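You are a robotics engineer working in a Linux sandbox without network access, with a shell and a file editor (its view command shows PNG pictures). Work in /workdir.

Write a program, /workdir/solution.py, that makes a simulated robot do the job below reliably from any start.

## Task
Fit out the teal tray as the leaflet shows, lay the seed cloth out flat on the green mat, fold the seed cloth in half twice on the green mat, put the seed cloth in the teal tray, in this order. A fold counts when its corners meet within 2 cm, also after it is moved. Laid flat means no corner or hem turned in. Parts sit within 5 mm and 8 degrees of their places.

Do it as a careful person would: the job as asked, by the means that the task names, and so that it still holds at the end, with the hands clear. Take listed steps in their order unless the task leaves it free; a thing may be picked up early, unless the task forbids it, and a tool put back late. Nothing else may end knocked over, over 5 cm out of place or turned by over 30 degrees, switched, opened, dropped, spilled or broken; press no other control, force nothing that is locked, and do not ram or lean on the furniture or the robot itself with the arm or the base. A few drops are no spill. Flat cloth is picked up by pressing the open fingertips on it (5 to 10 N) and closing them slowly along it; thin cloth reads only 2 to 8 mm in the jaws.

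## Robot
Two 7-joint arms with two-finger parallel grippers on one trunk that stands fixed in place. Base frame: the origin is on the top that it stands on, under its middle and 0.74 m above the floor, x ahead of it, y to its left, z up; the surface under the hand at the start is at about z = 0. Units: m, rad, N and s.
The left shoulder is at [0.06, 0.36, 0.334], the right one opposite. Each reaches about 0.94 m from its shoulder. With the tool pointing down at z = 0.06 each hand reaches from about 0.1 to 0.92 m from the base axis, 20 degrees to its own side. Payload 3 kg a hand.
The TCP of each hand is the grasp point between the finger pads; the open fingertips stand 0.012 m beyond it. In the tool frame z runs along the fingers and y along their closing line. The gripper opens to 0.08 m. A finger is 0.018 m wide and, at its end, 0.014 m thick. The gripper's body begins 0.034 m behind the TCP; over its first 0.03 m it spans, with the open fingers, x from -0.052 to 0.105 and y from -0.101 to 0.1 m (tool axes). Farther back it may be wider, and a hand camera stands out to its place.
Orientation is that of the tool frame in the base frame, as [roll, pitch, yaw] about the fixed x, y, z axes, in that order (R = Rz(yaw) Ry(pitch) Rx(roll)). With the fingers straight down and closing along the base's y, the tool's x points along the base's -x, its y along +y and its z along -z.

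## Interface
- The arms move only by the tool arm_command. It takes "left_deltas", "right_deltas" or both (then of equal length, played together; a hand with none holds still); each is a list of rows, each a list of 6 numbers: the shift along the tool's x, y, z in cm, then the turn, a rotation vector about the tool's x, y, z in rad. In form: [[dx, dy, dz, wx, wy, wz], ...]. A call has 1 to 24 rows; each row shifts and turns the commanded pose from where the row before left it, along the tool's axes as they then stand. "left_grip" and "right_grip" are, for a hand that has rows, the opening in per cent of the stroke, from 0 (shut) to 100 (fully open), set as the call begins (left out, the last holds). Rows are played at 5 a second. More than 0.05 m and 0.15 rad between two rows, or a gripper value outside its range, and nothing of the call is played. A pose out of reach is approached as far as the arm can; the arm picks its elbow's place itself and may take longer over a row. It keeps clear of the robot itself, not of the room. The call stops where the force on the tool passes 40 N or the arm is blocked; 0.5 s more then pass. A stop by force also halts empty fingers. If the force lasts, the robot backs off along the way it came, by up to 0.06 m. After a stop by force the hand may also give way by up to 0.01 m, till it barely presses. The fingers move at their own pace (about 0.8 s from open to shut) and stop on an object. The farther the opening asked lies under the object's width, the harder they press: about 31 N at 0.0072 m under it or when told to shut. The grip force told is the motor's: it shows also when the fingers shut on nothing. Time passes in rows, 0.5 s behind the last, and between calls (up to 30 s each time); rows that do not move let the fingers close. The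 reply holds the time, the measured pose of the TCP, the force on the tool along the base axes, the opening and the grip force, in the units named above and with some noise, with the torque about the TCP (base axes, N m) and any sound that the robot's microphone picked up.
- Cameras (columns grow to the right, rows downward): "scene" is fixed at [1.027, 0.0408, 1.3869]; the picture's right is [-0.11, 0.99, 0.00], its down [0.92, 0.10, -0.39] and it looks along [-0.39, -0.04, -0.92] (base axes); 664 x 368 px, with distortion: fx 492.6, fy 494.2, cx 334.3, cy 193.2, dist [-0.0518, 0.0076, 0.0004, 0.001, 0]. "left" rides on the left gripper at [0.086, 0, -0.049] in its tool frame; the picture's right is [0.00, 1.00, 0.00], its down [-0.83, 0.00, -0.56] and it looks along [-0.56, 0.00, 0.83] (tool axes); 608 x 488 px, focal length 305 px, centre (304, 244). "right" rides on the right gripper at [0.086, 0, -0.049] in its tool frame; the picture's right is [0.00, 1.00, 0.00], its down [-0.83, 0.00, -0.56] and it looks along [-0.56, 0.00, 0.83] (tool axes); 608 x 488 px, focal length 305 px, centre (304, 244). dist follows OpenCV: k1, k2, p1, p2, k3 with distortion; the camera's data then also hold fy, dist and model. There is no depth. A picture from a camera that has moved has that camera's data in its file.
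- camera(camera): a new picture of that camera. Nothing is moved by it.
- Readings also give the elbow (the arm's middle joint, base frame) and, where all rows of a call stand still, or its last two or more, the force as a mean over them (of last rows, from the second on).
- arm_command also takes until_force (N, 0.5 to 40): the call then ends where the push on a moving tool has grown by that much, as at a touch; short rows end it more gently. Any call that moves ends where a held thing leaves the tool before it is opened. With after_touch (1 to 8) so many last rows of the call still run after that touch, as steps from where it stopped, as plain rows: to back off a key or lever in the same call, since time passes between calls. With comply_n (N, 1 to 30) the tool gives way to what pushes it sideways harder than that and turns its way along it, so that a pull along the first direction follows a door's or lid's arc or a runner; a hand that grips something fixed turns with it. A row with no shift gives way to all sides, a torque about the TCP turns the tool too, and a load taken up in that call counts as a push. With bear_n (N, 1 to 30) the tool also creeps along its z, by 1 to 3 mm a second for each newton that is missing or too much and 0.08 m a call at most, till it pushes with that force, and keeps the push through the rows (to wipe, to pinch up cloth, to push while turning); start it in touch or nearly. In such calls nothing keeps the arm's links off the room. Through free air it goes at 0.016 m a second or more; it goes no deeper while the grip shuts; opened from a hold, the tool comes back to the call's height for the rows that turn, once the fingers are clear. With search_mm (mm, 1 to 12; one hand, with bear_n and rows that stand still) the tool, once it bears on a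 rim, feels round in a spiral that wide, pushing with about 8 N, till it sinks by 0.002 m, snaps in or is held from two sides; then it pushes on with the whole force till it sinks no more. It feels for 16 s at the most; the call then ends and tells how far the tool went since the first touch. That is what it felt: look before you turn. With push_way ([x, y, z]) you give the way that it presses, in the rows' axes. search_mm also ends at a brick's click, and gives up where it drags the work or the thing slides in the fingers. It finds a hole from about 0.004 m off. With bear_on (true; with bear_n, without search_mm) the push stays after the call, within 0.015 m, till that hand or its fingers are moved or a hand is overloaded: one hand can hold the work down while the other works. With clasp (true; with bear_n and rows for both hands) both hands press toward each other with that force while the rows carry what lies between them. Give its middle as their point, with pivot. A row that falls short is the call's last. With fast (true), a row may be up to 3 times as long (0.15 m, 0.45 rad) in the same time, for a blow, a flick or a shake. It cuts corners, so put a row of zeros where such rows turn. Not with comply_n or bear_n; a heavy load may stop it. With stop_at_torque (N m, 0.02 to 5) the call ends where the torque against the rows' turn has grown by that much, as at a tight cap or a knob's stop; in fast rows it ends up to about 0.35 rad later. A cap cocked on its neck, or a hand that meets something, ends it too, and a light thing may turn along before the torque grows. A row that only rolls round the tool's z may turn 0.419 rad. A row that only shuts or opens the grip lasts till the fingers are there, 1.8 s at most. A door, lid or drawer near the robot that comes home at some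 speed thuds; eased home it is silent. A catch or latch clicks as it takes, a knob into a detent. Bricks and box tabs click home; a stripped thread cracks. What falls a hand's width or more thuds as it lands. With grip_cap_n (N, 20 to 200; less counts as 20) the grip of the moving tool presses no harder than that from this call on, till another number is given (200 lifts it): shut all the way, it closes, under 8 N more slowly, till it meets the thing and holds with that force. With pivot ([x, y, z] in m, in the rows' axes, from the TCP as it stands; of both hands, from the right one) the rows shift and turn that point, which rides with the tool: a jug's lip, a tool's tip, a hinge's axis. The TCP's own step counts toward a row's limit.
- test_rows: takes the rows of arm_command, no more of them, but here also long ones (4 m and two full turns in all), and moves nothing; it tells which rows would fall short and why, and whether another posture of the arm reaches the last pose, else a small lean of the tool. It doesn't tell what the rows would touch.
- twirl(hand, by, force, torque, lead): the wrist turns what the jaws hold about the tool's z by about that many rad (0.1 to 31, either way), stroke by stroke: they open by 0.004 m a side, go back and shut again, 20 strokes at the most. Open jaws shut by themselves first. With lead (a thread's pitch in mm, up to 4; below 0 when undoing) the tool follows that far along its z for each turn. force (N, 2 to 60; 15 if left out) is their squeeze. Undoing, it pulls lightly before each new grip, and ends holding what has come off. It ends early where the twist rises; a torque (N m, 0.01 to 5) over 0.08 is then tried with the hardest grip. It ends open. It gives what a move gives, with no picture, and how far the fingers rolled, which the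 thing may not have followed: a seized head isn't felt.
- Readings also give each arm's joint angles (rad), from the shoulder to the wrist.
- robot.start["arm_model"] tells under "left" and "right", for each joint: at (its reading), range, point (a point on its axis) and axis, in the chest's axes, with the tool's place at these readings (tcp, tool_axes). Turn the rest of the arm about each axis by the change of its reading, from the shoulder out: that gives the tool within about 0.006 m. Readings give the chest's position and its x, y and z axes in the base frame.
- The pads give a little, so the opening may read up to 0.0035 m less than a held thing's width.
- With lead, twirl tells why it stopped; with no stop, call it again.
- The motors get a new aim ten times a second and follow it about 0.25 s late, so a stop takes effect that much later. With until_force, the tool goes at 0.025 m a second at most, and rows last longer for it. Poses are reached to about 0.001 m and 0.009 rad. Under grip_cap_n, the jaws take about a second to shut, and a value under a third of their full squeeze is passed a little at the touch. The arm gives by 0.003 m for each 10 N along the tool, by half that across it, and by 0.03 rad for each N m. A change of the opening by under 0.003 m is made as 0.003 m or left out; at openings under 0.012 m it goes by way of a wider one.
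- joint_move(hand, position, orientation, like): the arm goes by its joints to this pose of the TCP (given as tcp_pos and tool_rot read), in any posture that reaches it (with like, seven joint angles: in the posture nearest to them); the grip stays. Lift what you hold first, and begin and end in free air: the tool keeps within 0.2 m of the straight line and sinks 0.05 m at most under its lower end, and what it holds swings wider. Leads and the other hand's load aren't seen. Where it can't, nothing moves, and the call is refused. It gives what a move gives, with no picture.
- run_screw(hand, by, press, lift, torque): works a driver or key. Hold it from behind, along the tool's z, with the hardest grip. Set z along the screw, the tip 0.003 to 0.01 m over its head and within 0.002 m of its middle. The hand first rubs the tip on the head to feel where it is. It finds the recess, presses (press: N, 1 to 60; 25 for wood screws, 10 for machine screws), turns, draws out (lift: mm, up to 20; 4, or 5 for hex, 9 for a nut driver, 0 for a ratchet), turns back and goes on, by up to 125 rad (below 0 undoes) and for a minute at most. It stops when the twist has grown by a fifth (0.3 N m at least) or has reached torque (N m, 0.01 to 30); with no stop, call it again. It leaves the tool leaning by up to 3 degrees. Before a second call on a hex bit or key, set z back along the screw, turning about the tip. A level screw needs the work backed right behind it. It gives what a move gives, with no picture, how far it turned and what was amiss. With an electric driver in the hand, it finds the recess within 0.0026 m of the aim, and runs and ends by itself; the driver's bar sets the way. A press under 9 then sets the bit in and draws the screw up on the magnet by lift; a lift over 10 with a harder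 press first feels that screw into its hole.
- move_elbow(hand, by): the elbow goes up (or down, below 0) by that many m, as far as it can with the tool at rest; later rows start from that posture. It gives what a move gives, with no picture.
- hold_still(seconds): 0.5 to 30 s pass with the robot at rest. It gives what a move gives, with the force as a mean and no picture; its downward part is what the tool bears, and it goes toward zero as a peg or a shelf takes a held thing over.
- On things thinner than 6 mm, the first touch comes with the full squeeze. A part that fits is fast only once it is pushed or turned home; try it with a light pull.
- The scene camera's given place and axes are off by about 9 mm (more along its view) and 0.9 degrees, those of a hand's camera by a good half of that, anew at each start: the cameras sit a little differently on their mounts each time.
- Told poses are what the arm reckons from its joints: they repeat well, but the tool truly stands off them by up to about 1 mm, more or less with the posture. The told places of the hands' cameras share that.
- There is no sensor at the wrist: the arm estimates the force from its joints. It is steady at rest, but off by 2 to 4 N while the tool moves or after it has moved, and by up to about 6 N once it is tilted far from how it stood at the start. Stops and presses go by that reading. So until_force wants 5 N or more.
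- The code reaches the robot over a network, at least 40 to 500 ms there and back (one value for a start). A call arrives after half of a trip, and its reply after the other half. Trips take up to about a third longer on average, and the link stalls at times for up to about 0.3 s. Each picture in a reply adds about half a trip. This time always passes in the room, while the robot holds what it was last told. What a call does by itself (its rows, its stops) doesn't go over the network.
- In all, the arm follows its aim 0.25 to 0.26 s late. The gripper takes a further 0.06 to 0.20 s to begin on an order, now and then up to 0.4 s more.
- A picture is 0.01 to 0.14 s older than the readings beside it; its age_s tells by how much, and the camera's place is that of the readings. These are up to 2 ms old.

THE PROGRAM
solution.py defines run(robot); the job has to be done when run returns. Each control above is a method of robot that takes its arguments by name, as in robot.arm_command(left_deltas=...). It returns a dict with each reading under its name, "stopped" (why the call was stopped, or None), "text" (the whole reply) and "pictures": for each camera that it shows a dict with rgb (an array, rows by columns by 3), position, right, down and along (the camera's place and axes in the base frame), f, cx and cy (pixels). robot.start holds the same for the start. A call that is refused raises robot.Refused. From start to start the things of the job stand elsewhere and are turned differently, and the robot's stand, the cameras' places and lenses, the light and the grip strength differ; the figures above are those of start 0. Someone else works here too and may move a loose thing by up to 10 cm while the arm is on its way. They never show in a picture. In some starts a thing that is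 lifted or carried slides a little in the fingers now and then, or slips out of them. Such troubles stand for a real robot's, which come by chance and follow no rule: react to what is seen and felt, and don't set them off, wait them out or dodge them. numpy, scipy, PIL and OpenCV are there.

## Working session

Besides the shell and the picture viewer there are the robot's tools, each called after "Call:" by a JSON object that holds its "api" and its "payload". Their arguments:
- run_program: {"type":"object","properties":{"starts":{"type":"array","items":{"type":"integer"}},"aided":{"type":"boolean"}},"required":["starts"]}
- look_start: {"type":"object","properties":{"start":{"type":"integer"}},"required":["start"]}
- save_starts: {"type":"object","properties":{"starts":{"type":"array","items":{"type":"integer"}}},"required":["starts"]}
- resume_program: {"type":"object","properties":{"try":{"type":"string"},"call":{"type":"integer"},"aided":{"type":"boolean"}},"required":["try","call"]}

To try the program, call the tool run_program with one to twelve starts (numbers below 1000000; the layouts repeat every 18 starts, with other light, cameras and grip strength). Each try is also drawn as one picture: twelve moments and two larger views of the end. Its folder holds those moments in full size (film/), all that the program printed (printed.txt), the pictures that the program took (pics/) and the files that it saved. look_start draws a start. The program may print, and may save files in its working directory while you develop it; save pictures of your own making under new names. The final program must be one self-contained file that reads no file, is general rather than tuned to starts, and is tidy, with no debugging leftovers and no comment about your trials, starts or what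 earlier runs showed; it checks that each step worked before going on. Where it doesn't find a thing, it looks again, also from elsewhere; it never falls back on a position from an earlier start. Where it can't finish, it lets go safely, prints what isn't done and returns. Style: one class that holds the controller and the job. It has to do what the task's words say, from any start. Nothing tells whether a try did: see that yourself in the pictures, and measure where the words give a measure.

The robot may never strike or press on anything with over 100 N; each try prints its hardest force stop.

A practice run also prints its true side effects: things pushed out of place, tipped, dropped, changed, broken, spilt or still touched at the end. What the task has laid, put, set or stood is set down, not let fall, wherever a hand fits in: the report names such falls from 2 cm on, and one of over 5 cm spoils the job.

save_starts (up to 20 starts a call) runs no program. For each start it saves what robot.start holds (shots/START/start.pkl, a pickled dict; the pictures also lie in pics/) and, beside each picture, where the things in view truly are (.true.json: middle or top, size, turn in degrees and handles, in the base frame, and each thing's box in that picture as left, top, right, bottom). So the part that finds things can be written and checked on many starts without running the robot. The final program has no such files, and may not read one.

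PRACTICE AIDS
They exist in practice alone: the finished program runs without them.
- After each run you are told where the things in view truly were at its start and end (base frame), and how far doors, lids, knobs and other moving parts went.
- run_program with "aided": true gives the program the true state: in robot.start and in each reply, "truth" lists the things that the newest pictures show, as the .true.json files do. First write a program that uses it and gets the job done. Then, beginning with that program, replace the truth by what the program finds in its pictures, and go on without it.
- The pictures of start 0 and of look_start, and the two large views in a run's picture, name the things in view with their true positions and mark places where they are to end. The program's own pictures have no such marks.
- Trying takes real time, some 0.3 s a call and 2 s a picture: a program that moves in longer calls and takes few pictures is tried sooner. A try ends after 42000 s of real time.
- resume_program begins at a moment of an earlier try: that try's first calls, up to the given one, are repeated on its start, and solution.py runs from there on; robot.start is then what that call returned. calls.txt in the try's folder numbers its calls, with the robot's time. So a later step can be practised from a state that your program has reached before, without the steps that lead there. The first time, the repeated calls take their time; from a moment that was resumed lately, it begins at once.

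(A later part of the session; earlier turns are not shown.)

```bash
cd /workdir; cat src/g_cloth.py
```

```text
    # ------------------------------------------------------------ handling the cloth

    def watch_pose(self, hand):
        return camera_pose(self.mat[:2] + [0.0, 0.2 * SIDE[hand]], 0.41, -SIDE[hand] * np.pi / 2, -0.05)

    def rest_pose(self, hand):
        return pose(self.mat[:2] + [-0.05, 0.38 * SIDE[hand]], 0.3, -SIDE[hand] * np.pi / 2)

    def apart(self, hand, p=None):
        """A pose above a low one, and to the hand's own side of it: the way on which two hands pass each other."""
        p = self.aim[hand] if p is None else p
        return pose(p[:2] + [0.0, 0.1 * SIDE[hand]], 0.22, *p[3:]) if p[2] < 0.2 else p

    def see_cloth(self):
        self.move({hand: [self.apart(hand), self.watch_pose(hand)] for hand in HANDS}, opening=STROKE)
        views = [self.look(hand) for hand in HANDS]
        self.unwind()
        self.leaflet = locate_leaflet(views, self.mat) or self.leaflet
        edge = cloth_outline(views, self.mat, self.leaflet)
        if edge is None:
            raise Trouble("the cloth was not found")
        return edge

    def can_press(self, hand, p, opening):
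        on_table = np.abs(p[1] - self.mat[1]) < 0.2 and p[0] < self.mat[0] + 0.2
        return (on_table and in_reach(hand, p) and np.linalg.norm(p[:2] - shoulder(hand)) > STIFF_RANGE
                and self.room_at(p, opening) > 0.003)

    def grips_at(self, hand, edge, tip):
        """The ways in which a hand can pinch a tip of the cloth, each with a cost."""
        grips = []
        for sign in (1, -1):
            near, hem, far = edge[(tip.index + sign * np.array([4, 10, 22])) % len(edge)]
            inward = sign * left_of(unit(far - near))
            width = chord(edge, hem, inward)
            for yaw in heading(far - near) + np.pi * np.arange(-2, 3):
                grips.append((0.0, hem_grip(hem, inward, yaw) if width > 0.03 else
                              plain_grip(hem + inward * width / 2, yaw, 0.046)))
        for yaw in heading(tip.inward) + np.pi * np.arange(-2, 3):
            grips.append((0.5 * (tip.angle > 75), plain_grip(tip.point + 0.022 * tip.inward, yaw, 0.046)))
        return [(cost + sum(0.6 for p in self.misses if np.linalg.norm((p - grip.pose)[:4] * [1, 1, 0, 0.03]) < 0.012), grip)
                for cost, grip in grips if self.can_press(hand, grip.pose, grip.opening)]

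    def press(self, poses, force, **openings):
        """Bring the fingertips down from just above their poses until they press on the cloth."""
        self.move(poses, step=0.013, **openings)
        self.stay(poses, 6, bear_n=force)
        LOG('pressed', self)

    def pinch(self, grips, force=8):
        """Press the open fingertips on the cloth, close them along it and lift a little."""
        idle = {hand: [self.rest_pose(hand)] * 3 for hand in HANDS if hand not in grips}
        openings = {hand + "_grip": 100 * grip.opening / STROKE for hand, grip in grips.items()}
        self.move({**idle, **{hand: [self.apart(hand, grip.pose), raised(grip.pose, 0.12), raised(grip.pose, 0.025)]
                              for hand, grip in grips.items()}}, **openings)
        self.press({hand: grip.pose for hand, grip in grips.items()}, force)
        self.move({hand: shifted(self.aim[hand], grip.follow) for hand, grip in grips.items()},
                  step=0.0112, rest=2, opening=0.0, bear_n=force)
        LOG('pinch', self)
        self.move({hand: raised(self.aim[hand], 0.015) for hand in grips}, opening=0.0, rest=1)
        LOG('lifted', self)
        missed = [grip.pose for hand, grip in grips.items() if not self.holds(hand)]
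        if missed:
            self.misses += missed
            self.let_go(grips)
        return not missed

    def let_go(self, hands, lift=0.1):
        self.stay(hands, 1, opening=0.03)
        self.move({hand: raised(self.aim[hand], lift) for hand in hands}, rest=1)

    def sweep(self, hem, outward):
        """Smooth a hem out to a point: one finger pins the cloth while the opening jaws slide the other over it."""
        options = [(abs(yaw - self.aim[hand][3]) + 8 * np.linalg.norm(hem - self.aim[hand][:2]), hand, stroke_to(hem, outward, yaw))
                   for hand in HANDS for yaw in heading(outward) + np.pi * np.arange(-2.5, 3)]
        options = [(cost, hand, stroke) for cost, hand, stroke in options if all(self.can_press(hand, *stage) for stage in stroke)]
        if not options:
            NOTE('   no sweep', hem, outward)
            return
        _, hand, stroke = min(options, key=lambda option: option[0])
        start = stroke[0][0]
        self.rise([OTHER[hand]])
        self.move({OTHER[hand]: self.rest_pose(OTHER[hand])})
        self.move({hand: [pose(self.aim[hand], max(self.aim[hand][2], 0.12), *self.aim[hand][3:]), raised(start, 0.1), raised(start, 0.035)]}, opening=0.0)
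        self.press({hand: raised(start, 0.009)}, 6)
        for p, opening in stroke[1:]:
            self.move({hand: pose(p, self.aim[hand][2], *p[3:])}, step=0.0135, rest=1, opening=opening, bear_n=6)
        LOG('swept', self, [hand])
        self.move({hand: raised(self.aim[hand], 0.04)}, rest=1)

    # ------------------------------------------------------------ laying the cloth flat

    def choose_tip(self, edge):
        """The grip for one hand on the tip that sticks out most."""
        options = [(cost - 12 * np.linalg.norm(tip.point - edge.mean(0)) - 4 * tip.point[0] + 0.01 * tip.angle
                    + 0.4 * (way(grip.pose[3]) @ tip.inward < 0) + 0.1 * abs(grip.pose[3] + SIDE[hand] * 2.3)
                    - 6 * SIDE[hand] * self.mat[1], hand, grip)
                   for tip in cloth_tips(edge) for hand in HANDS for cost, grip in self.grips_at(hand, edge, tip)]
        if not options:
            raise Trouble("no part of the cloth can be reached")
        _, hand, grip = min(options, key=lambda option: option[0])
        return {hand: grip}

    def choose_pair(self, edge, held):
        """The grips for both hands on the most promising two tips, or None."""
        pairs = [(pair_worth(edge, a, b, held), a, b) for a, b in combinations(cloth_tips(edge), 2)]
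        best, choice = 0.25, None
        for worth, a, b in sorted(pairs, key=lambda pair: -pair[0]):
            for on_left, on_right in ((a, b), (b, a)) if worth > best else ():
                swing = wrap(np.pi / 2 - heading(on_left.point - on_right.point))
                for (cost_l, left), (cost_r, right) in product(self.grips_at("left", edge, on_left),
                                                               self.grips_at("right", edge, on_right)):
                    askew = abs(left.pose[3] + swing + np.pi / 2) + abs(right.pose[3] + swing - np.pi / 2)
                    score = worth - 0.3 * (cost_l + cost_r) - 0.07 * askew - 0.03 * abs(swing)
                    if score > best and abs(swing) < 2.0 and min(
                            gap_between(shifted(left.pose, k * left.follow), shifted(right.pose, k * right.follow))
                            for k in (0, 1)) > 0.015:
                        best, choice = score, {"left": left, "right": right}
        return choice

    def front_hem(self, shape):
        """The grips for both hands on the ends of the hem that lies farthest from the robot, or None."""
        hem = hem_of(shape.corners, 0.0)
        grips = {hand: hem_grip(hem.middle + SIDE[hand] * (hem.length / 2 - 0.02) * left_of(way(hem.facing)), -way(hem.facing),
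                                hem.facing - SIDE[hand] * np.pi / 2) for hand in HANDS}
        usable = all(self.can_press(hand, grip.pose, grip.opening) for hand, grip in grips.items())
        return grips if usable and hem.length > CLOTH - 0.018 and not self.misses else None

    def trail(self, hand):
        """Let the cloth hang from one hand, and trail it across the mat; returns where it was let go."""
        side, mat = SIDE[hand], self.mat[:2]
        yaw = -side * 2.6
        self.move({OTHER[hand]: self.rest_pose(OTHER[hand])})
        start, end = mat + [0.18, 0.16 * side], mat + [-0.08, -0.15 * side]
        self.carry({hand: [raised(self.aim[hand], 0.04), pose(mat, 0.3, yaw), leaning(start, 0.43, yaw, 0.25)]}, rest=3)
        self.carry({hand: [pose(end + 0.15 * (start - end), 0.05, yaw), pose(end, 0.028, -side * np.pi)]}, step=0.03)
        self.let_go([hand])
        return [end]

    def spread(self):
        """Let the cloth hang taut between both hands, and draw it on to the mat; returns where it was let go.

        It is drawn in over the table's edge, which keeps the trailing hem from tucking under.
        """
        left, right = self.aim["left"], self.aim["right"]
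        middle, span = (left[:2] + right[:2]) / 2, np.linalg.norm(left[:2] - right[:2])
        start = heading(left - right)
        swing = wrap(np.pi / 2 - start)
        askew = {hand: np.clip(self.aim[hand][3] + swing + SIDE[hand] * np.pi / 2, -1.5, 1.5) for hand in HANDS}

        def line(ahead, z, width, share, lean=0.0):
            return {hand: leaning(self.mat[:2] + [ahead, SIDE[hand] * width / 2], z,
                                  share * askew[hand] - SIDE[hand] * np.pi / 2, lean) for hand in HANDS}

        share = next((k for k in (1.0, 0.7, 0.4) if gap_between(*line(0.0, 0.4, span, k).values()) > 0.03), 0.0)
        top = line(0.03, 0.38, span, share)
        self.carry({hand: [pose(middle + k * (self.mat[:2] + [0.03, 0.0] - middle) + SIDE[hand] * span / 2 * way(start + k * swing),
                                0.03 + 0.35 * k ** 0.7, self.aim[hand][3] + k * (top[hand][3] - self.aim[hand][3]))
                           for k in (0.03, 0.25, 0.5, 0.75, 1.0)] for hand in HANDS})
        LOG('up', self)
        self.carry(line(0.03, 0.38, 1.4 * CLOTH, share), step=0.01, until_force=5)
        LOG('stretched', self)
        span = min(self.aim["left"][1] - self.aim["right"][1] - 0.005, CLOTH + 0.015)
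        ends = product(np.arange(-0.105 if span < CLOTH else -0.045, -0.04, 0.005), (0.0, -0.15, -0.3))
        end, lean = next(((ahead, lean) for ahead, lean in ends
                          if min(map(self.room_at, line(ahead, 0.018, span, share, lean).values())) > 0.008), (-0.04, 0.0))
        self.carry(line(0.25, 0.34, span, share, 0.35), step=0.025, rest=2)
        self.carry({hand: [line(ahead, z, span, share, tilt)[hand]
                           for ahead, z, tilt in ((0.25, 0.24, 0.35), (0.2, 0.17, 0.35), (end + 0.06, 0.045, 0.0))]
                    for hand in HANDS}, step=0.025)
        self.carry(line(end, 0.018, span, share, lean), step=0.015)
        LOG('laid', self)
        held = [self.aim[hand][:2] for hand in HANDS]
        self.let_go(HANDS, 0.13)
        return held

    def smooth(self, edge):
        """Sweep out the rolled hems and corners of an open cloth, as long as that helps; returns its outline after that."""
        tried, areas = [], []
        for _ in range(SWEEPS):
            shape = shape_of(edge)
            areas.append(shape.area)
            flaws = [(hem, outward) for hem, outward in flaws_of(shape)
                     if not any(np.linalg.norm(hem - old) < 0.06 and outward @ old_way > 0.9 for old, old_way in tried)]
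            if not flaws or not is_open(shape) or lies_flat(shape) or (len(areas) > 4 and areas[-1] < areas[-5] + 0.01):
                break
            SHOW(self, edge, {'left': stroke_to(*flaws[0], heading(flaws[0][1]) + np.pi / 2)[-1][0]}, 'sweep')
            tried.append(flaws[0])
            self.sweep(*flaws[0])
            edge = self.see_cloth()
        return edge

    def lay_flat(self):
        """Open the cloth out pass by pass; returns its outline once it lies flat."""
        held, areas = [], []
        for _ in range(PASSES):
            edge = self.smooth(self.see_cloth())
            shape = shape_of(edge)
            if lies_flat(shape):
                SHOW(self, edge, {}, 'FLAT')
                return edge
            areas.append(shape.area)
            stuck = len(areas) > 2 and max(areas[-3:]) < min(0.65, areas[-3] + 0.05)
            grips = self.front_hem(shape) if is_open(shape) else None
            grips = grips or (self.choose_pair(edge, held) if shape.area > 0.19 and not stuck else None)
            grips = grips or self.choose_tip(edge)
            SHOW(self, edge, {h: g.pose for h, g in grips.items()})
            if not self.pinch(grips):
                continue
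            self.misses = []
            try:
                held = self.spread() if len(grips) == 2 else self.trail(*grips)
            except Slip:
                LOG('slip', self)
                held = self.recover_cloth()
            if len(held) < 2:
                areas = []
        raise Trouble("the cloth would not lie flat")

    def recover_cloth(self):
        """After a slip, trail the cloth out with a hand that still holds it."""
        holding = sorted((hand for hand in HANDS if self.holds(hand) and self.width(hand) < 0.02), key=self.width)
        if holding:
            self.stay([hand for hand in HANDS if hand != holding[0]], 1, opening=STROKE)
            try:
                return self.trail(holding[0])
            except Slip:
                pass
        self.let_go(HANDS)
        return []

    # ------------------------------------------------------------ folding the cloth

    def fold_once(self, edge):
        """Pinch both ends of the cloth's middle line, lift it till the halves hang together, and trail it on to the mat."""
        corners = four_corners(edge)
        left, right = (hem_of(corners, SIDE[hand] * np.pi / 2).middle for hand in HANDS)
        middle, line = (left + right) / 2, heading(left - right)
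        reach = (edge[np.abs(cross(way(line), edge - middle)) < 0.015] - middle) @ way(line)
        middle, span = middle + (reach.max() + reach.min()) / 2 * way(line), np.ptp(reach) - 0.04

        def through(*stops):
            return {hand: [pose(self.mat[:2] + [ahead, SIDE[hand] * span / 2], z, -SIDE[hand] * np.pi / 2) for ahead, z in stops]
                    for hand in HANDS}

        grips = {hand: plain_grip(middle + SIDE[hand] * span / 2 * way(line), line - np.pi * (hand == "left"), HEM_OPENING)
                 for hand in HANDS}
        SHOW(self, edge, {h: g.pose for h, g in grips.items()}, 'fold')
        if not self.pinch(grips):
            return
        CN(self, 'pinched')
        self.carry({hand: raised(self.aim[hand], 0.06) for hand in HANDS}, step=0.015)
        self.carry(through((0.16, 0.175)), step=0.02, rest=2)
        CN(self, 'up')
        self.carry(through((0.12, 0.145), (0.07, 0.11), (-0.005, 0.04), (-0.035, 0.022)), step=0.015)
        CN(self, 'laid')
        self.let_go(HANDS)

    def fold_again(self, edge):
        """Take the left end of the folded cloth by its middle, lay it on the right end and smooth it out."""
        hand = "left"
        corners = four_corners(edge)
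        near = hem_of(corners, np.pi / 2)
        half = np.linalg.norm(near.middle - hem_of(corners, -np.pi / 2).middle) / 2

        def over(hem, facing, inside, z):
            return pose(hem.middle - inside * way(facing) - FOLD_ASIDE * left_of(way(facing)), TIP + z, facing - np.pi / 2)

        start = over(near, near.facing, 0.0, 0.0)
        grip = hem_grip(start[:2], -way(near.facing), start[3], thickness=LAYER)
        SHOW(self, edge, {hand: grip.pose}, 'fold')
        if not self.pinch({hand: grip}):
            return
        CN(self, 'pinched')
        flap = half - HEM_DEPTH
        self.carry({hand: [over(near, near.facing, half - (flap - 0.004) * np.cos(a), 0.85 * flap * np.sin(a) + 0.005)
                           for a in np.radians((30, 60, 90, 112, 135))]}, step=0.02, rest=1)
        outward = -way(near.facing)
        rest = cloth_outline([self.look(hand)], self.mat, self.leaflet, (self.aim[hand][:2] + 0.035 * outward, outward))
        if rest is None:
            raise Trouble("the cloth's other end was not seen")
        far = hem_of(four_corners(rest), near.facing - np.pi)
        NOTE('   far', np.round(far.middle * 1000), round(far.facing, 3), round(far.length, 3), 'near', np.round(near.middle * 1000), round(near.facing, 3))
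        CN(self, 'over', 0, False)
        self.carry({hand: [over(far, far.facing + np.pi, -HEM_DEPTH - short, z) for short, z in ((0.017, 0.04), (0.005, 0.008))]},
                   step=0.012, rest=1)
        LOG('laid', self); CN(self, 'laid')
        self.let_go([hand], 0.04)
        CN(self, 'open'); SNAP(self, 'open', [hand])
        for aside in (FOLD_ASIDE, far.length / 2 - 0.022):
            self.sweep(far.middle + aside * left_of(way(far.facing)), way(far.facing))
            CN(self, 'swept')

    # ------------------------------------------------------------ putting the cloth in the tray

    def stow(self, edge):
        """Take the folded cloth by its spine, which faces the tray, and draw it in over the rim."""
        hand = "left"
        spine = hem_of(four_corners(edge), np.pi / 2)
        outward = way(spine.facing)
        near = edge[np.abs(cross(outward, edge - spine.middle)) < 0.015] - spine.middle
        grip = hem_grip(spine.middle + (near @ outward).max() * outward, -outward, spine.facing - np.pi / 2,
                        SPINE_DEPTH, SPINE_OPENING, 0.0045)
        if not self.pinch({hand: grip}, 10):
            return
        CN(self, 'spine')

        def in_tray(across, z):
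            return beside(self.tray, (0.008, across), TIP + z)

        start = shifted(raised(self.aim[hand], 0.03), 0.03 * outward)
        self.carry({hand: [start, in_tray(-0.16, 0.055)]}, step=0.015)
        CN(self, 'turned')
        self.carry({hand: [in_tray(-0.08, 0.055), in_tray(-0.02, 0.048), in_tray(0.027, 0.027)]}, step=0.015)
        LOG('stowed', self); CN(self, 'stowed')
        self.move({hand: in_tray(0.057, 0.027)}, step=0.008, opening=SPINE_OPENING, rest=1)
        self.move({hand: raised(self.aim[hand], 0.14)})
```

```bash
cd /workdir; cat src/d_cloth_vision.py; cat dev/dbg.py dev/r_cloth.py dev/r_all.py dev/a1.py dev/build.sh dev/sum.sh dev/see.sh
```

```text
# ---------------------------------------------------------------- the cloth

def pale_mask(rgb, bright):
    """Cream cloth and paper, as against the grey table, the mat, wood and the tray."""
    red, blue = chroma(rgb, 1.0)
    return ((cv2.GaussianBlur(rgb[..., 0], (0, 0), 1.0) > bright) | (blue - red > 0.07)) & (blue - red < 0.34) & (red < 0.08)


def locate_leaflet(views, mat):
    """The line of the leaflet's foot, as its outward normal and its distance along that, or None."""
    grid = table_grid(mat[:2] + [-0.36, -0.26], mat[:2] + [-0.08, 0.26], 0.002)
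    falls = []
    for view in views:
        light = hide_fingers(view, np.log(cv2.GaussianBlur(view.rgb[..., 0], (0, 0), 1.0) + 4))
        light = sample(light, project(view, at(grid, 0.0)), np.nan)
        falls.append(np.clip((light[:-4] - light[4:]) / 0.15, -1, 1))
    fall = np.nan_to_num(np.fmin.reduce(falls))
    points = grid[2:-2]
    off_mat_edge = np.abs((points - mat[:2]) @ way(mat[2]) + mat[3] / 2) > 0.007
    points, fall = points[(fall > 0.3) & off_mat_edge], fall[(fall > 0.3) & off_mat_edge]
    lines = []
    for angle in np.radians(np.arange(-35, 35.1, 0.5)):
        votes = np.convolve(np.histogram(points @ way(angle), 250, (0.1, 0.6), weights=fall)[0], np.ones(4), "same")
        lines.append((votes.max(), angle, 0.104 + 0.002 * votes.argmax()))
    votes, angle, depth = max(lines)
    return SimpleNamespace(normal=way(angle), depth=depth) if votes > 200 else None


def cloth_outline(views, mat, leaflet, beyond=None):
    """The outline of the cloth on the table, anticlockwise in 2 mm steps, or None.

    With beyond, a point and a direction, only the part that lies ahead of that point counts.
    """
    grid = table_grid(mat[:2] - [0.26, 0.32], mat[:2] + [0.22, 0.32], 0.001)
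    on_mat = np.abs((grid - mat[:2]) @ turned(mat[2])[:2, :2]).max(-1) < mat[3] / 2 - 0.003
    maps = []
    for view in views:
        pixels = project(view, at(grid, 0.002))
        smooth = cv2.GaussianBlur(view.rgb, (0, 0), 0.7)
        redness = hide_fingers(view, (smooth[..., 0] + 4) / (smooth[..., 1] + 4))
        over_mat = np.clip((sample(redness, pixels, np.nan) - 0.80) / 0.24, 0, 1)
        light = np.median(np.append(sample(smooth[..., 0], pixels)[on_mat & (over_mat > 0.9)], 255.0))
        over_table = sample(hide_fingers(view, pale_mask(view.rgb, 0.88 * light)), pixels, np.nan)
        maps.append(np.where(on_mat, over_mat, over_table))
    maps = np.array(maps)
    cloth = (np.nan_to_num(maps, nan=1.0).min(0) > 0.5) & np.isfinite(maps).any(0)
    if leaflet is not None:
        cloth &= grid @ leaflet.normal > leaflet.depth + 0.004
    if beyond is not None:
        cloth &= (grid - beyond[0]) @ beyond[1] > 0
    cloth = cv2.morphologyEx(cloth.astype(np.uint8), cv2.MORPH_CLOSE, np.ones((3, 3)))
    cloth = cv2.morphologyEx(cloth, cv2.MORPH_OPEN, np.ones((4, 4)), anchor=(1, 1))
    count, labels = cv2.connectedComponents(cloth)
    if count < 2:
        return None
    edge = contour_of(labels == 1 + np.bincount(labels[on_mat], minlength=count)[1:].argmax(), grid)
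    if abs(area_of(edge)) < 0.002:
        return None
    edge = edge if area_of(edge) > 0 else edge[::-1]
    edge = np.mean([np.roll(edge, k, 0) for k in (-1, 0, 1)], 0)
    run = np.append(0, np.cumsum(np.linalg.norm(np.roll(edge, -1, 0) - edge, axis=1)))
    steps = np.linspace(0, run[-1], round(run[-1] / 0.002), endpoint=False)
    return np.column_stack([np.interp(steps, run, np.append(edge[:, k], edge[0, k])) for k in (0, 1)])


def inner_angles(edge, span):
    ahead, behind = np.roll(edge, -span, 0) - edge, np.roll(edge, span, 0) - edge
    return np.degrees(np.arctan2(cross(ahead, behind), (ahead * behind).sum(1)) % (2 * np.pi))


def cloth_tips(edge):
    """The outline's pointed places, each with how much it looks like a free corner of the cloth."""
    fine, coarse = inner_angles(edge, 8), inner_angles(edge, 17)
    mean = 0.6 * fine + 0.4 * coarse
    lowest = np.min([np.roll(mean, k) for k in range(-9, 10)], 0)
    tips = []
    for k in np.flatnonzero((mean <= lowest) & (mean < 158)):
        inward = unit(unit(edge[(k + 14) % len(edge)] - edge[k]) + unit(edge[k - 14] - edge[k]))
        square = np.exp(-((fine[k] - 96) / 16) ** 2 - ((coarse[k] - 92) / 13) ** 2)
        sharp = 0.45 / (1 + np.exp((min(fine[k], coarse[k]) - 100) / 8))
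        tips.append(SimpleNamespace(index=k, point=edge[k], inward=inward, angle=mean[k],
                                    corner=max(square, sharp, 0.03)))
    return tips


def hem_between(edge, a, b):
    """How far the outline strays from the straight line between two of its tips."""
    if (b.index - a.index) % len(edge) > len(edge) / 2:
        a, b = b, a
    part = np.roll(edge, -a.index, 0)[:(b.index - a.index) % len(edge) + 1]
    return np.abs(cross(unit(b.point - a.point), part - a.point)).max()


def four_corners(edge):
    """The corners of a roughly rectangular outline, anticlockwise."""
    turn = np.radians(cv2.minAreaRect(edge.astype(np.float32))[2])
    return np.array([edge[np.argmax(edge @ way(turn + (k + 0.5) * np.pi / 2))] for k in range(4)])


def shape_of(edge):
    """An outline as a quadrangle: its corners, their angles, its sides and the deepest dent in each."""
    corners = four_corners(edge)
    places = [np.argmin(np.linalg.norm(edge - corner, axis=1)) for corner in corners]
    sides = np.roll(corners, -1, 0) - corners
    dents = []
    for place, following, side in zip(places, np.roll(places, -1), sides):
        part = np.roll(edge, -place, 0)[:(following - place) % len(edge) + 1]
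        depths = cross(unit(side), part - part[0])
        dents.append((depths.max(), part[depths.argmax()]))
    return SimpleNamespace(corners=corners, angles=inner_angles(edge, 8)[places], sides=sides,
                           lengths=np.linalg.norm(sides, axis=1), dents=dents, area=area_of(edge) / CLOTH ** 2)


def is_open(shape):
    return shape.area > 0.82 and shape.lengths.min() > CLOTH - 0.075 and max(depth for depth, _ in shape.dents) < 0.04


def lies_flat(shape):
    return (shape.area > 0.97 and shape.lengths.min() > CLOTH - 0.019 and shape.angles.max() < 122
            and max(depth for depth, _ in shape.dents) < 0.009)


def is_folded(edge, folds):
    """Whether an outline is that of the cloth folded squarely in half, once or twice."""
    sides = np.sort(cv2.minAreaRect(1000 * edge.astype(np.float32))[1]) / 1000
    excess = sides - CLOTH / np.array([2, folds])
    NOTE('   box', np.round(sides * 1000), round(area_of(edge) / sides.prod(), 3))
    return -0.014 < excess.min() and excess.max() < 0.015 and area_of(edge) > (0.97 - 0.025 * folds) * sides.prod()


def flaws_of(shape):
    """Where an open cloth falls short of its square: the points that its hems should reach, each with the way out."""
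    flaws = []
    for k, (corner, side, length, (depth, dent)) in enumerate(zip(shape.corners, shape.sides, shape.lengths, shape.dents)):
        along, lack = unit(side), min(CLOTH - length, 0.02)
        inward = left_of(along)
        if shape.angles[k] > 114:
            outward = unit(unit(shape.sides[k - 1]) - along)
            flaws.append((0, corner + 0.012 * outward, outward))
        if lack > 0.01:
            flaws += [(1, corner + 0.018 * inward - lack * along, -along), (1, corner + side + 0.018 * inward + lack * along, along)]
        if depth > 0.007:
            flaws.append((2, dent - depth * inward, -inward))
    return [flaw[1:] for flaw in sorted(flaws, key=lambda flaw: (flaw[0], flaw[2][0]))]


def end_of(corners, direction):
    """The two corners that lie farthest in a direction, the left one first."""
    pair = corners[np.argsort(corners @ direction)[2:]]
    return pair[np.argsort(-pair @ left_of(direction))]


def hem_of(corners, facing):
    """The side of a quadrangle that faces about one way: its middle, its length and the way it truly faces."""
    left, right = end_of(corners, way(facing))
    return SimpleNamespace(middle=(left + right) / 2, length=np.linalg.norm(left - right),
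                           facing=facing + wrap(heading(left - right) - np.pi / 2 - facing))


def chord(edge, point, direction):
    """How far the cloth reaches from a point of its outline, up to 6 cm."""
    polygon = edge.astype(np.float32)
    return next((d for d in np.arange(0.008, 0.06, 0.002)
                 if cv2.pointPolygonTest(polygon, tuple(map(float, point + d * direction)), False) < 0), 0.06)


def pair_worth(edge, a, b, held):
    """How much stretching the cloth between two tips promises, given where it was last let go.

    The best is two neighbouring corners. Next come the two ends of a long roll, which are opposite
    corners and let the other two hang out, and then a corner and a far point of its hem. The tip
    that trailed last is a corner, and the line to it from a single held point a diagonal.
    """
    span = np.linalg.norm(a.point - b.point)
    if span > 1.15 * CLOTH and area_of(edge) < 0.5 * CLOTH ** 2 and len(held) < 2:
        return 1.0
    if not 0.13 < span < 1.07 * CLOTH:
        return 0.0
    corner, was_held, aside = [a.corner, b.corner], [False, False], 1.0
    if len(held):
        away = np.linalg.norm(edge - held[0], axis=1) if len(held) == 1 else np.abs(cross(unit(held[0] - held[1]), edge - held[1]))
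        for k, tip in enumerate((a, b)):
            trailing = np.clip(1 - (away.max() - away[tip.index]) / 0.06, 0, 1)
            was_held[k] = away[tip.index] < 0.045
            corner[k] = 0.6 * corner[k] if was_held[k] else max(corner[k], 0.9 * trailing * (tip.angle < 125))
        if len(held) == 1:
            axis = unit(edge[away.argmax()] - held[0])
            aside = np.clip(max(abs(cross(axis, tip.point - held[0])) for tip in (a, b)) / 0.08, 0.1, 1)
    straight = np.exp(-(hem_between(edge, a, b) / 0.018) ** 2)
    neighbours = corner[0] * corner[1] * np.exp(-((span - CLOTH) / 0.05) ** 2)
    worth = min(span / CLOTH, 1) * (0.25 + max(corner)) * (0.55 + 0.45 * straight) + neighbours + 0.3 * min(corner)
    return worth * aside * (0.3 if all(was_held) else 1.0)

import pickle, time
_T0 = time.time()
_N = [0]
def LOG(tag, job, hands=HANDS):
    s = job.state
    print('%6.1f %-9s' % (s['time'], tag), *['%s %s F%s w%.1f g%.0f |' % (h[0], np.round(np.array(s[h + '_tcp_pos']) * 1000).astype(int), np.round(job.force(h)).astype(int), job.width(h) * 1000, s[h + '_grasp_force']) for h in hands], (s['stopped'] or '')[:110], 'rt%d' % (time.time() - _T0), file=open('log.txt', 'a'))
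GIVE_UP = 3; ROUNDS = 12; PASSES = 11; SWEEPS = 6
def NOTE(*a, **k):
    print(*a, file=open('log.txt', 'a'), **k)
_move = SproutingTrayJob.move
def move(self, paths, **k):
    goal = {h: np.atleast_2d(p)[-1].copy() for h, p in paths.items()}
    r = _move(self, paths, **k)
    if r and 'limit' in r: NOTE('FORCE', k, self.state['text'][:900].replace('\n', ' | '))
    for h in paths:
        off = np.linalg.norm((self.measured(h) - goal[h])[:3])
        if (r or off > 0.008) and 'until_force' not in k and 'bear_n' not in k:
            NOTE('%6.1f SHORT' % self.state['time'], h, np.round(goal[h], 3), 'off %.0f' % (off * 1000), np.round(self.state[h + '_joint angles'], 2), self.state[h + '_elbow'], (r or '')[:150])
    return r
SproutingTrayJob.move = move
_unw = SproutingTrayJob.unwind
def unwind(self):
    e = {h: np.array(self.state[h + '_joint angles']) for h in HANDS}
    _unw(self)
    for h in HANDS:
        if abs(e[h][2]) > 0.55: NOTE('   unwind', h, np.round(e[h], 2), np.round(self.state[h + '_joint angles'], 2), np.round(1000 * (self.measured(h) - self.aim[h])))
SproutingTrayJob.unwind = unwind
_look = SproutingTrayJob.look
def look(self, hand):
    cam = self.robot.camera
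    class R:
        def camera(_, camera):
            r = cam(camera=camera); self._truth = r.get('truth'); return r
    robot, self.robot = self.robot, R()
    try: v = _look(self, hand)
    finally: self.robot = robot
    self._views = getattr(self, '_views', [])[-3:] + [v]
    return v
SproutingTrayJob.look = look
def TRUE(job, name='seed cloth'):
    return [t for t in (getattr(job, '_truth', None) or []) if t['name'] == name]
def SHOW(job, edge, poses={}, text='', dy=0):
    _N[0] += 1
    lo = job.mat[:2] - [0.23, 0.25 - dy]
    grid = table_grid(lo, job.mat[:2] + [0.23, 0.25 + dy], 0.001)
    a, b = [sample(v.rgb, project(v, at(grid, 0.002))) for v in job._views[-2:]]
    im = np.clip(np.where(grid[..., 1:] > job.mat[1], a, b), 0, 255).astype(np.uint8)
    px = lambda p: (int(round((p[1] - lo[1]) * 1000)), int(round((p[0] - lo[0]) * 1000)))
    if edge is not None:
        for p in edge[::2]: cv2.circle(im, px(p), 0, (0, 0, 255), -1)
        for t in cloth_tips(edge):
            cv2.putText(im, '%d %.1f' % (t.angle, t.corner), px(t.point), 0, 0.4, (0, 0, 160), 1)
        text += ' area %.2f' % (area_of(edge) / CLOTH ** 2)
        sh = shape_of(edge); NOTE('   shape', np.round(sh.lengths * 1000), np.round(sh.angles), np.round([1000 * d for d, _ in sh.dents]))
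    for h, p in poses.items():
        d = tool_axes(p)[:2, 1] * 0.022
        cv2.line(im, px(p[:2] - d), px(p[:2] + d), (255, 0, 0) if h == 'left' else (255, 0, 255), 2)
        cv2.line(im, px(p[:2]), px(p[:2] + tool_axes(p)[:2, 0] * 0.05), (255, 0, 0) if h == 'left' else (255, 0, 255), 1)
    tr = TRUE(job)
    for t in tr:
        for k, c in enumerate(t['own_corners']): cv2.circle(im, px(c), 4, (255, 120, 0), 2)
        text += ' open %.2f' % t['lies_open']
        c = np.array(t['own_corners'])
        NOTE('   corners', np.round(c * 1000).astype(int).tolist(), 'sides', np.round(np.linalg.norm(c - np.roll(c, 1, 0), axis=1) * 1000), t['lies_open'], t['top_z'])
    cv2.putText(im, '%d %s' % (_N[0], text), (3, 452), 0, 0.7, (255, 255, 0), 2)
    cv2.imwrite('show_%02d.png' % _N[0], im[..., ::-1])
    pickle.dump(dict(edge=edge, truth=tr, mat=job.mat, leaflet=job.leaflet, gains=job.gains, mounts=job.mounts, tray=job.tray, board=job.board, laths=job.laths, label=job.label, poses=poses, aim=job.aim), open('show_%02d.pkl' % _N[0], 'wb'))
    NOTE('show', _N[0], text)
def RESUME(robot):
    import base64
    d = pickle.loads(base64.b64decode(_STATE))
    job = SproutingTrayJob.__new__(SproutingTrayJob)
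    st = robot.hold_still(seconds=0.5)
    job.__init__(SimpleNamespace(start=st)); job.robot = robot
    for k in ('mat', 'leaflet', 'gains', 'mounts', 'tray', 'aim', 'board', 'laths', 'label'):
        if k in d: setattr(job, k, d[k])
    job.aim = {h: job.measured(h) for h in HANDS}
    job._truth = d['truth']
    if job.tray is not None and len(job.tray) == 3: job.tray = pose(job.tray, 0.0155, job.tray[2])
    return job
_S = [0]
def SNAP(job, tag, cams=HANDS):
    _S[0] += 1
    ims = []
    for c in cams:
        r = job.robot.camera(camera=c)
        if r.get('truth'): job._truth = r['truth']
        im = np.array(r['pictures'][c]['rgb'])
        im = im[130:450, 104:504] if c != 'scene' else cv2.resize(im, (577, 320))
        ims.append(im)
    im = np.ascontiguousarray(np.hstack(ims)[..., ::-1])
    cv2.putText(im, '%d %s' % (_S[0], tag), (3, 310), 0, 0.6, (0, 0, 255), 2)
    cv2.imwrite('snap_%02d.png' % _S[0], im)
    for t in TRUE(job): NOTE('   snap', _S[0], tag, np.round(np.array(t['own_corners']) * 1000).astype(int).tolist(), t['lies_open'], t['top_z'])
def CORNERS(job):
    return np.array(TRUE(job)[0]['own_corners'])[:, :2]
def TRUE_TRAY(job):
    for st in (job._truth or []), (job.robot.start.get('truth') or []):
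        for t in st:
            if t['name'] == 'teal tray' and 'centre' in t:
                yaw = np.radians(t['yaw'] - 90); job.tray = pose(np.array(t['centre'][:2]) + 0.007 * way(yaw), 0.0155, yaw); return
def TRAYERR(job):
    tt = [t for t in TRUE(job, 'teal tray') if 'top' in t]
    NOTE('   tray', np.round(job.tray[:2] * 1000, 1), '%.1f' % np.degrees(job.tray[3]), *[(t['top'], t['yaw']) for t in tt])
def PARTS(job):
    NOTE('%6.1f round' % job.state['time'], 'board', None if job.board is None else np.round(job.board[:4], 3), 'rt%d' % (time.time() - _T0))
    if job.tray is not None: TRAYERR(job)
    for l in job.laths: NOTE('     lath', np.round(l[:3] * 1000), np.round(np.degrees(l[3:])), None if job.tray is None else slot_of(l, job.tray))
def CN(job, tag, ahead=0.0, look=True):
    if look: job.look('left')
    for t in TRUE(job):
        c = np.array(t['own_corners']); d = np.linalg.norm(c[:, None] - c, axis=-1)[np.triu_indices(4, 1)]
        NOTE('   CN', tag, str(np.round(c * 1000).astype(int).tolist()).replace(' ', ''), 'pairs %.0f %.0f all %.0f' % (*np.sort(d)[:2] * 1000, d.max() * 1000), t['top_z'])

def run(robot):
    job = SproutingTrayJob(robot)
    job.survey(); job.look_round()
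    job.label = None if job.board is None else beside(job.board, HOLDER, BOARD[2] + PLATE_HEIGHT)
    try:
        edge = job.lay_flat()
        for n, fold in ((1, job.fold_once), (2, job.fold_again)):
            for _ in range(2):
                before = area_of(edge)
                fold(edge)
                edge = job.see_cloth(); CN(job, 'FOLDED', 0, False); NOTE('   ok', is_folded(edge, n))
                if area_of(edge) < 0.8 * before: break
        SHOW(job, edge, {}, 'stack')
        c = hem_of(four_corners(edge), -np.pi / 2); c = c.middle + c.length / 2 * left_of(way(c.facing))
        job.move({'left': job.rest_pose('left'), 'right': pose(c + [-0.02, -0.0], 0.07, 1.57)}); SNAP(job, 'corner', ['right'])
        job.see_tray('left')
        job.stow(edge)
        job.move({'left': camera_pose(job.tray[:2] + [0, 0.12], 0.3, -np.pi / 2)}, opening=STROKE)
        CN(job, 'END', np.pi / 2); job._views = job._views[-1:] * 2; SHOW(job, None, {}, 'end', 0.25)
    except Trouble as e:
        print(e); NOTE('TROUBLE', e)

def run(robot):
    job = SproutingTrayJob(robot)
    job.survey()
    try:
        job.fit_laths()
        NOTE('LATHS DONE')
        job.fit_label()
    except Trouble as e:
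        print(e); NOTE('TROUBLE', e)
        job.stay(HANDS, 1, opening=STROKE); job.rise(HANDS)
    try:
        job.misses = []
        job.rise(HANDS)
        edge = job.lay_flat()
        for fold in FOLDS:
            job.fold(edge, fold)
            edge = job.see_cloth(); CN(job, 'FOLDED', fold.facing + np.pi / 4, False)
        SHOW(job, edge, {}, 'stack')
        job.see_tray('left')
        job.stow(edge, 0.0)
        job.move({'left': camera_pose(job.tray[:2] + [0, 0.12], 0.3, -np.pi / 2)}, opening=STROKE)
        CN(job, 'END', np.pi / 2); job._views = job._views[-1:] * 2; SHOW(job, None, {}, 'end', 0.25)
    except Trouble as e:
        print(e); NOTE('TROUBLE', e)

def run(robot):
    job = RESUME(robot)
    try:
        edge = job.see_cloth()
        c = four_corners(edge)
        sp = hem_of(c, 0.0); out = way(sp.facing); op = hem_of(c, np.pi)
        near = edge[np.abs(cross(out, edge - sp.middle)) < 0.015] - sp.middle
        P = {'left': sp.middle + ((near @ out).max() - 0.015) * out, 'right': sp.middle + ((near @ out).min() + 0.019) * out}
        Y = {'left': sp.facing - np.pi, 'right': sp.facing}
        grips = {h: plain_grip(P[h], Y[h], 0.07, 0.3) for h in HANDS}
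        job.move({h: shifted(raised(grips[h].pose, 0.2), [0, 0.15 * SIDE[h]]) for h in HANDS})
        ok = job.pinch(grips); CN(job, 'pinched2'); SNAP(job, 'pinched2', ['left', 'right'])
        if not ok: return
        L = lambda y, z: {h: pose(P[h] + y * left_of(out), z, Y[h], 0.3) for h in HANDS}
        job.carry(L(0, 0.09), step=0.015, rest=2); CN(job, 'mid')
        job.carry(L(-0.1, 0.165), step=0.015, rest=2); CN(job, 'up2'); SNAP(job, 'up2', ['left', 'right'])
        job.carry({h: [L(-0.06, 0.14)[h], L(-0.01, 0.11)[h]] for h in HANDS}, step=0.015); CN(job, 'half'); SNAP(job, 'half')
        job.carry({h: [L(0.065, 0.04)[h], L(0.095, 0.024)[h]] for h in HANDS}, step=0.015); CN(job, 'laid'); SNAP(job, 'laid')
        job.let_go(HANDS)
        job.move({h: shifted(job.aim[h], [0, 0.15 * SIDE[h]]) for h in HANDS})
        edge = job.see_cloth(); SHOW(job, edge); CN(job, 'FOLDED', 0, False)
    except Trouble as e:
        NOTE('TROUBLE', e)
#!/bin/bash
# build.sh runner [show.pkl]
cd /workdir; cat src/*.py dev/dbg.py > solution.py
if [ -n "$2" ]; then python3 - "$2" >> solution.py <<'P'
import sys,pickle,base64
d=pickle.load(open(sys.argv[1],'rb')); d.pop('edge',None)
print('_STATE = %r'%base64.b64encode(pickle.dumps(d)))
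P
fi
cat dev/$1.py >> solution.py; python3 -m py_compile solution.py; date
#!/bin/bash
cd /workdir; n=${1:-$(ls -d runs/* | tail -1 | sed 's/runs.//; s/_.*//')}
for d in runs/${n}_*; do echo "== $d: $(grep '^show' $d/log.txt | sed 's/show [0-9]* //; s/ *area / /; s/ open.*//; s/sweep /s/' | tr '\n' ' ' | tr -s ' ')"; grep -E "TROUBLE|CN (${2:-FOLDED|END})|slip |FORCE" $d/log.txt | cut -c1-150; done
#!/bin/bash
cd /workdir; date; d=$(ls -d runs/* | tail -1); echo $d; grep -v -E '^   (snap|corners)' $d/log.txt | cut -c1-200; python3 dev/mont.py v/a.png ${1:-3} ${2:-0.55} $d/snap_*.png; python3 dev/mont.py v/b.png 3 0.8 $d/show_*.png
python3 - <<'Q'
import cv2,numpy as np
a=cv2.imread('/workdir/v/a.png');b=cv2.imread('/workdir/v/b.png')
w=max(a.shape[1],b.shape[1]); P=lambda i:np.pad(i,((0,0),(0,w-i.shape[1]),(0,0)))
cv2.imwrite('/workdir/v/a.png',np.vstack([P(a),P(b)]))
Q
```

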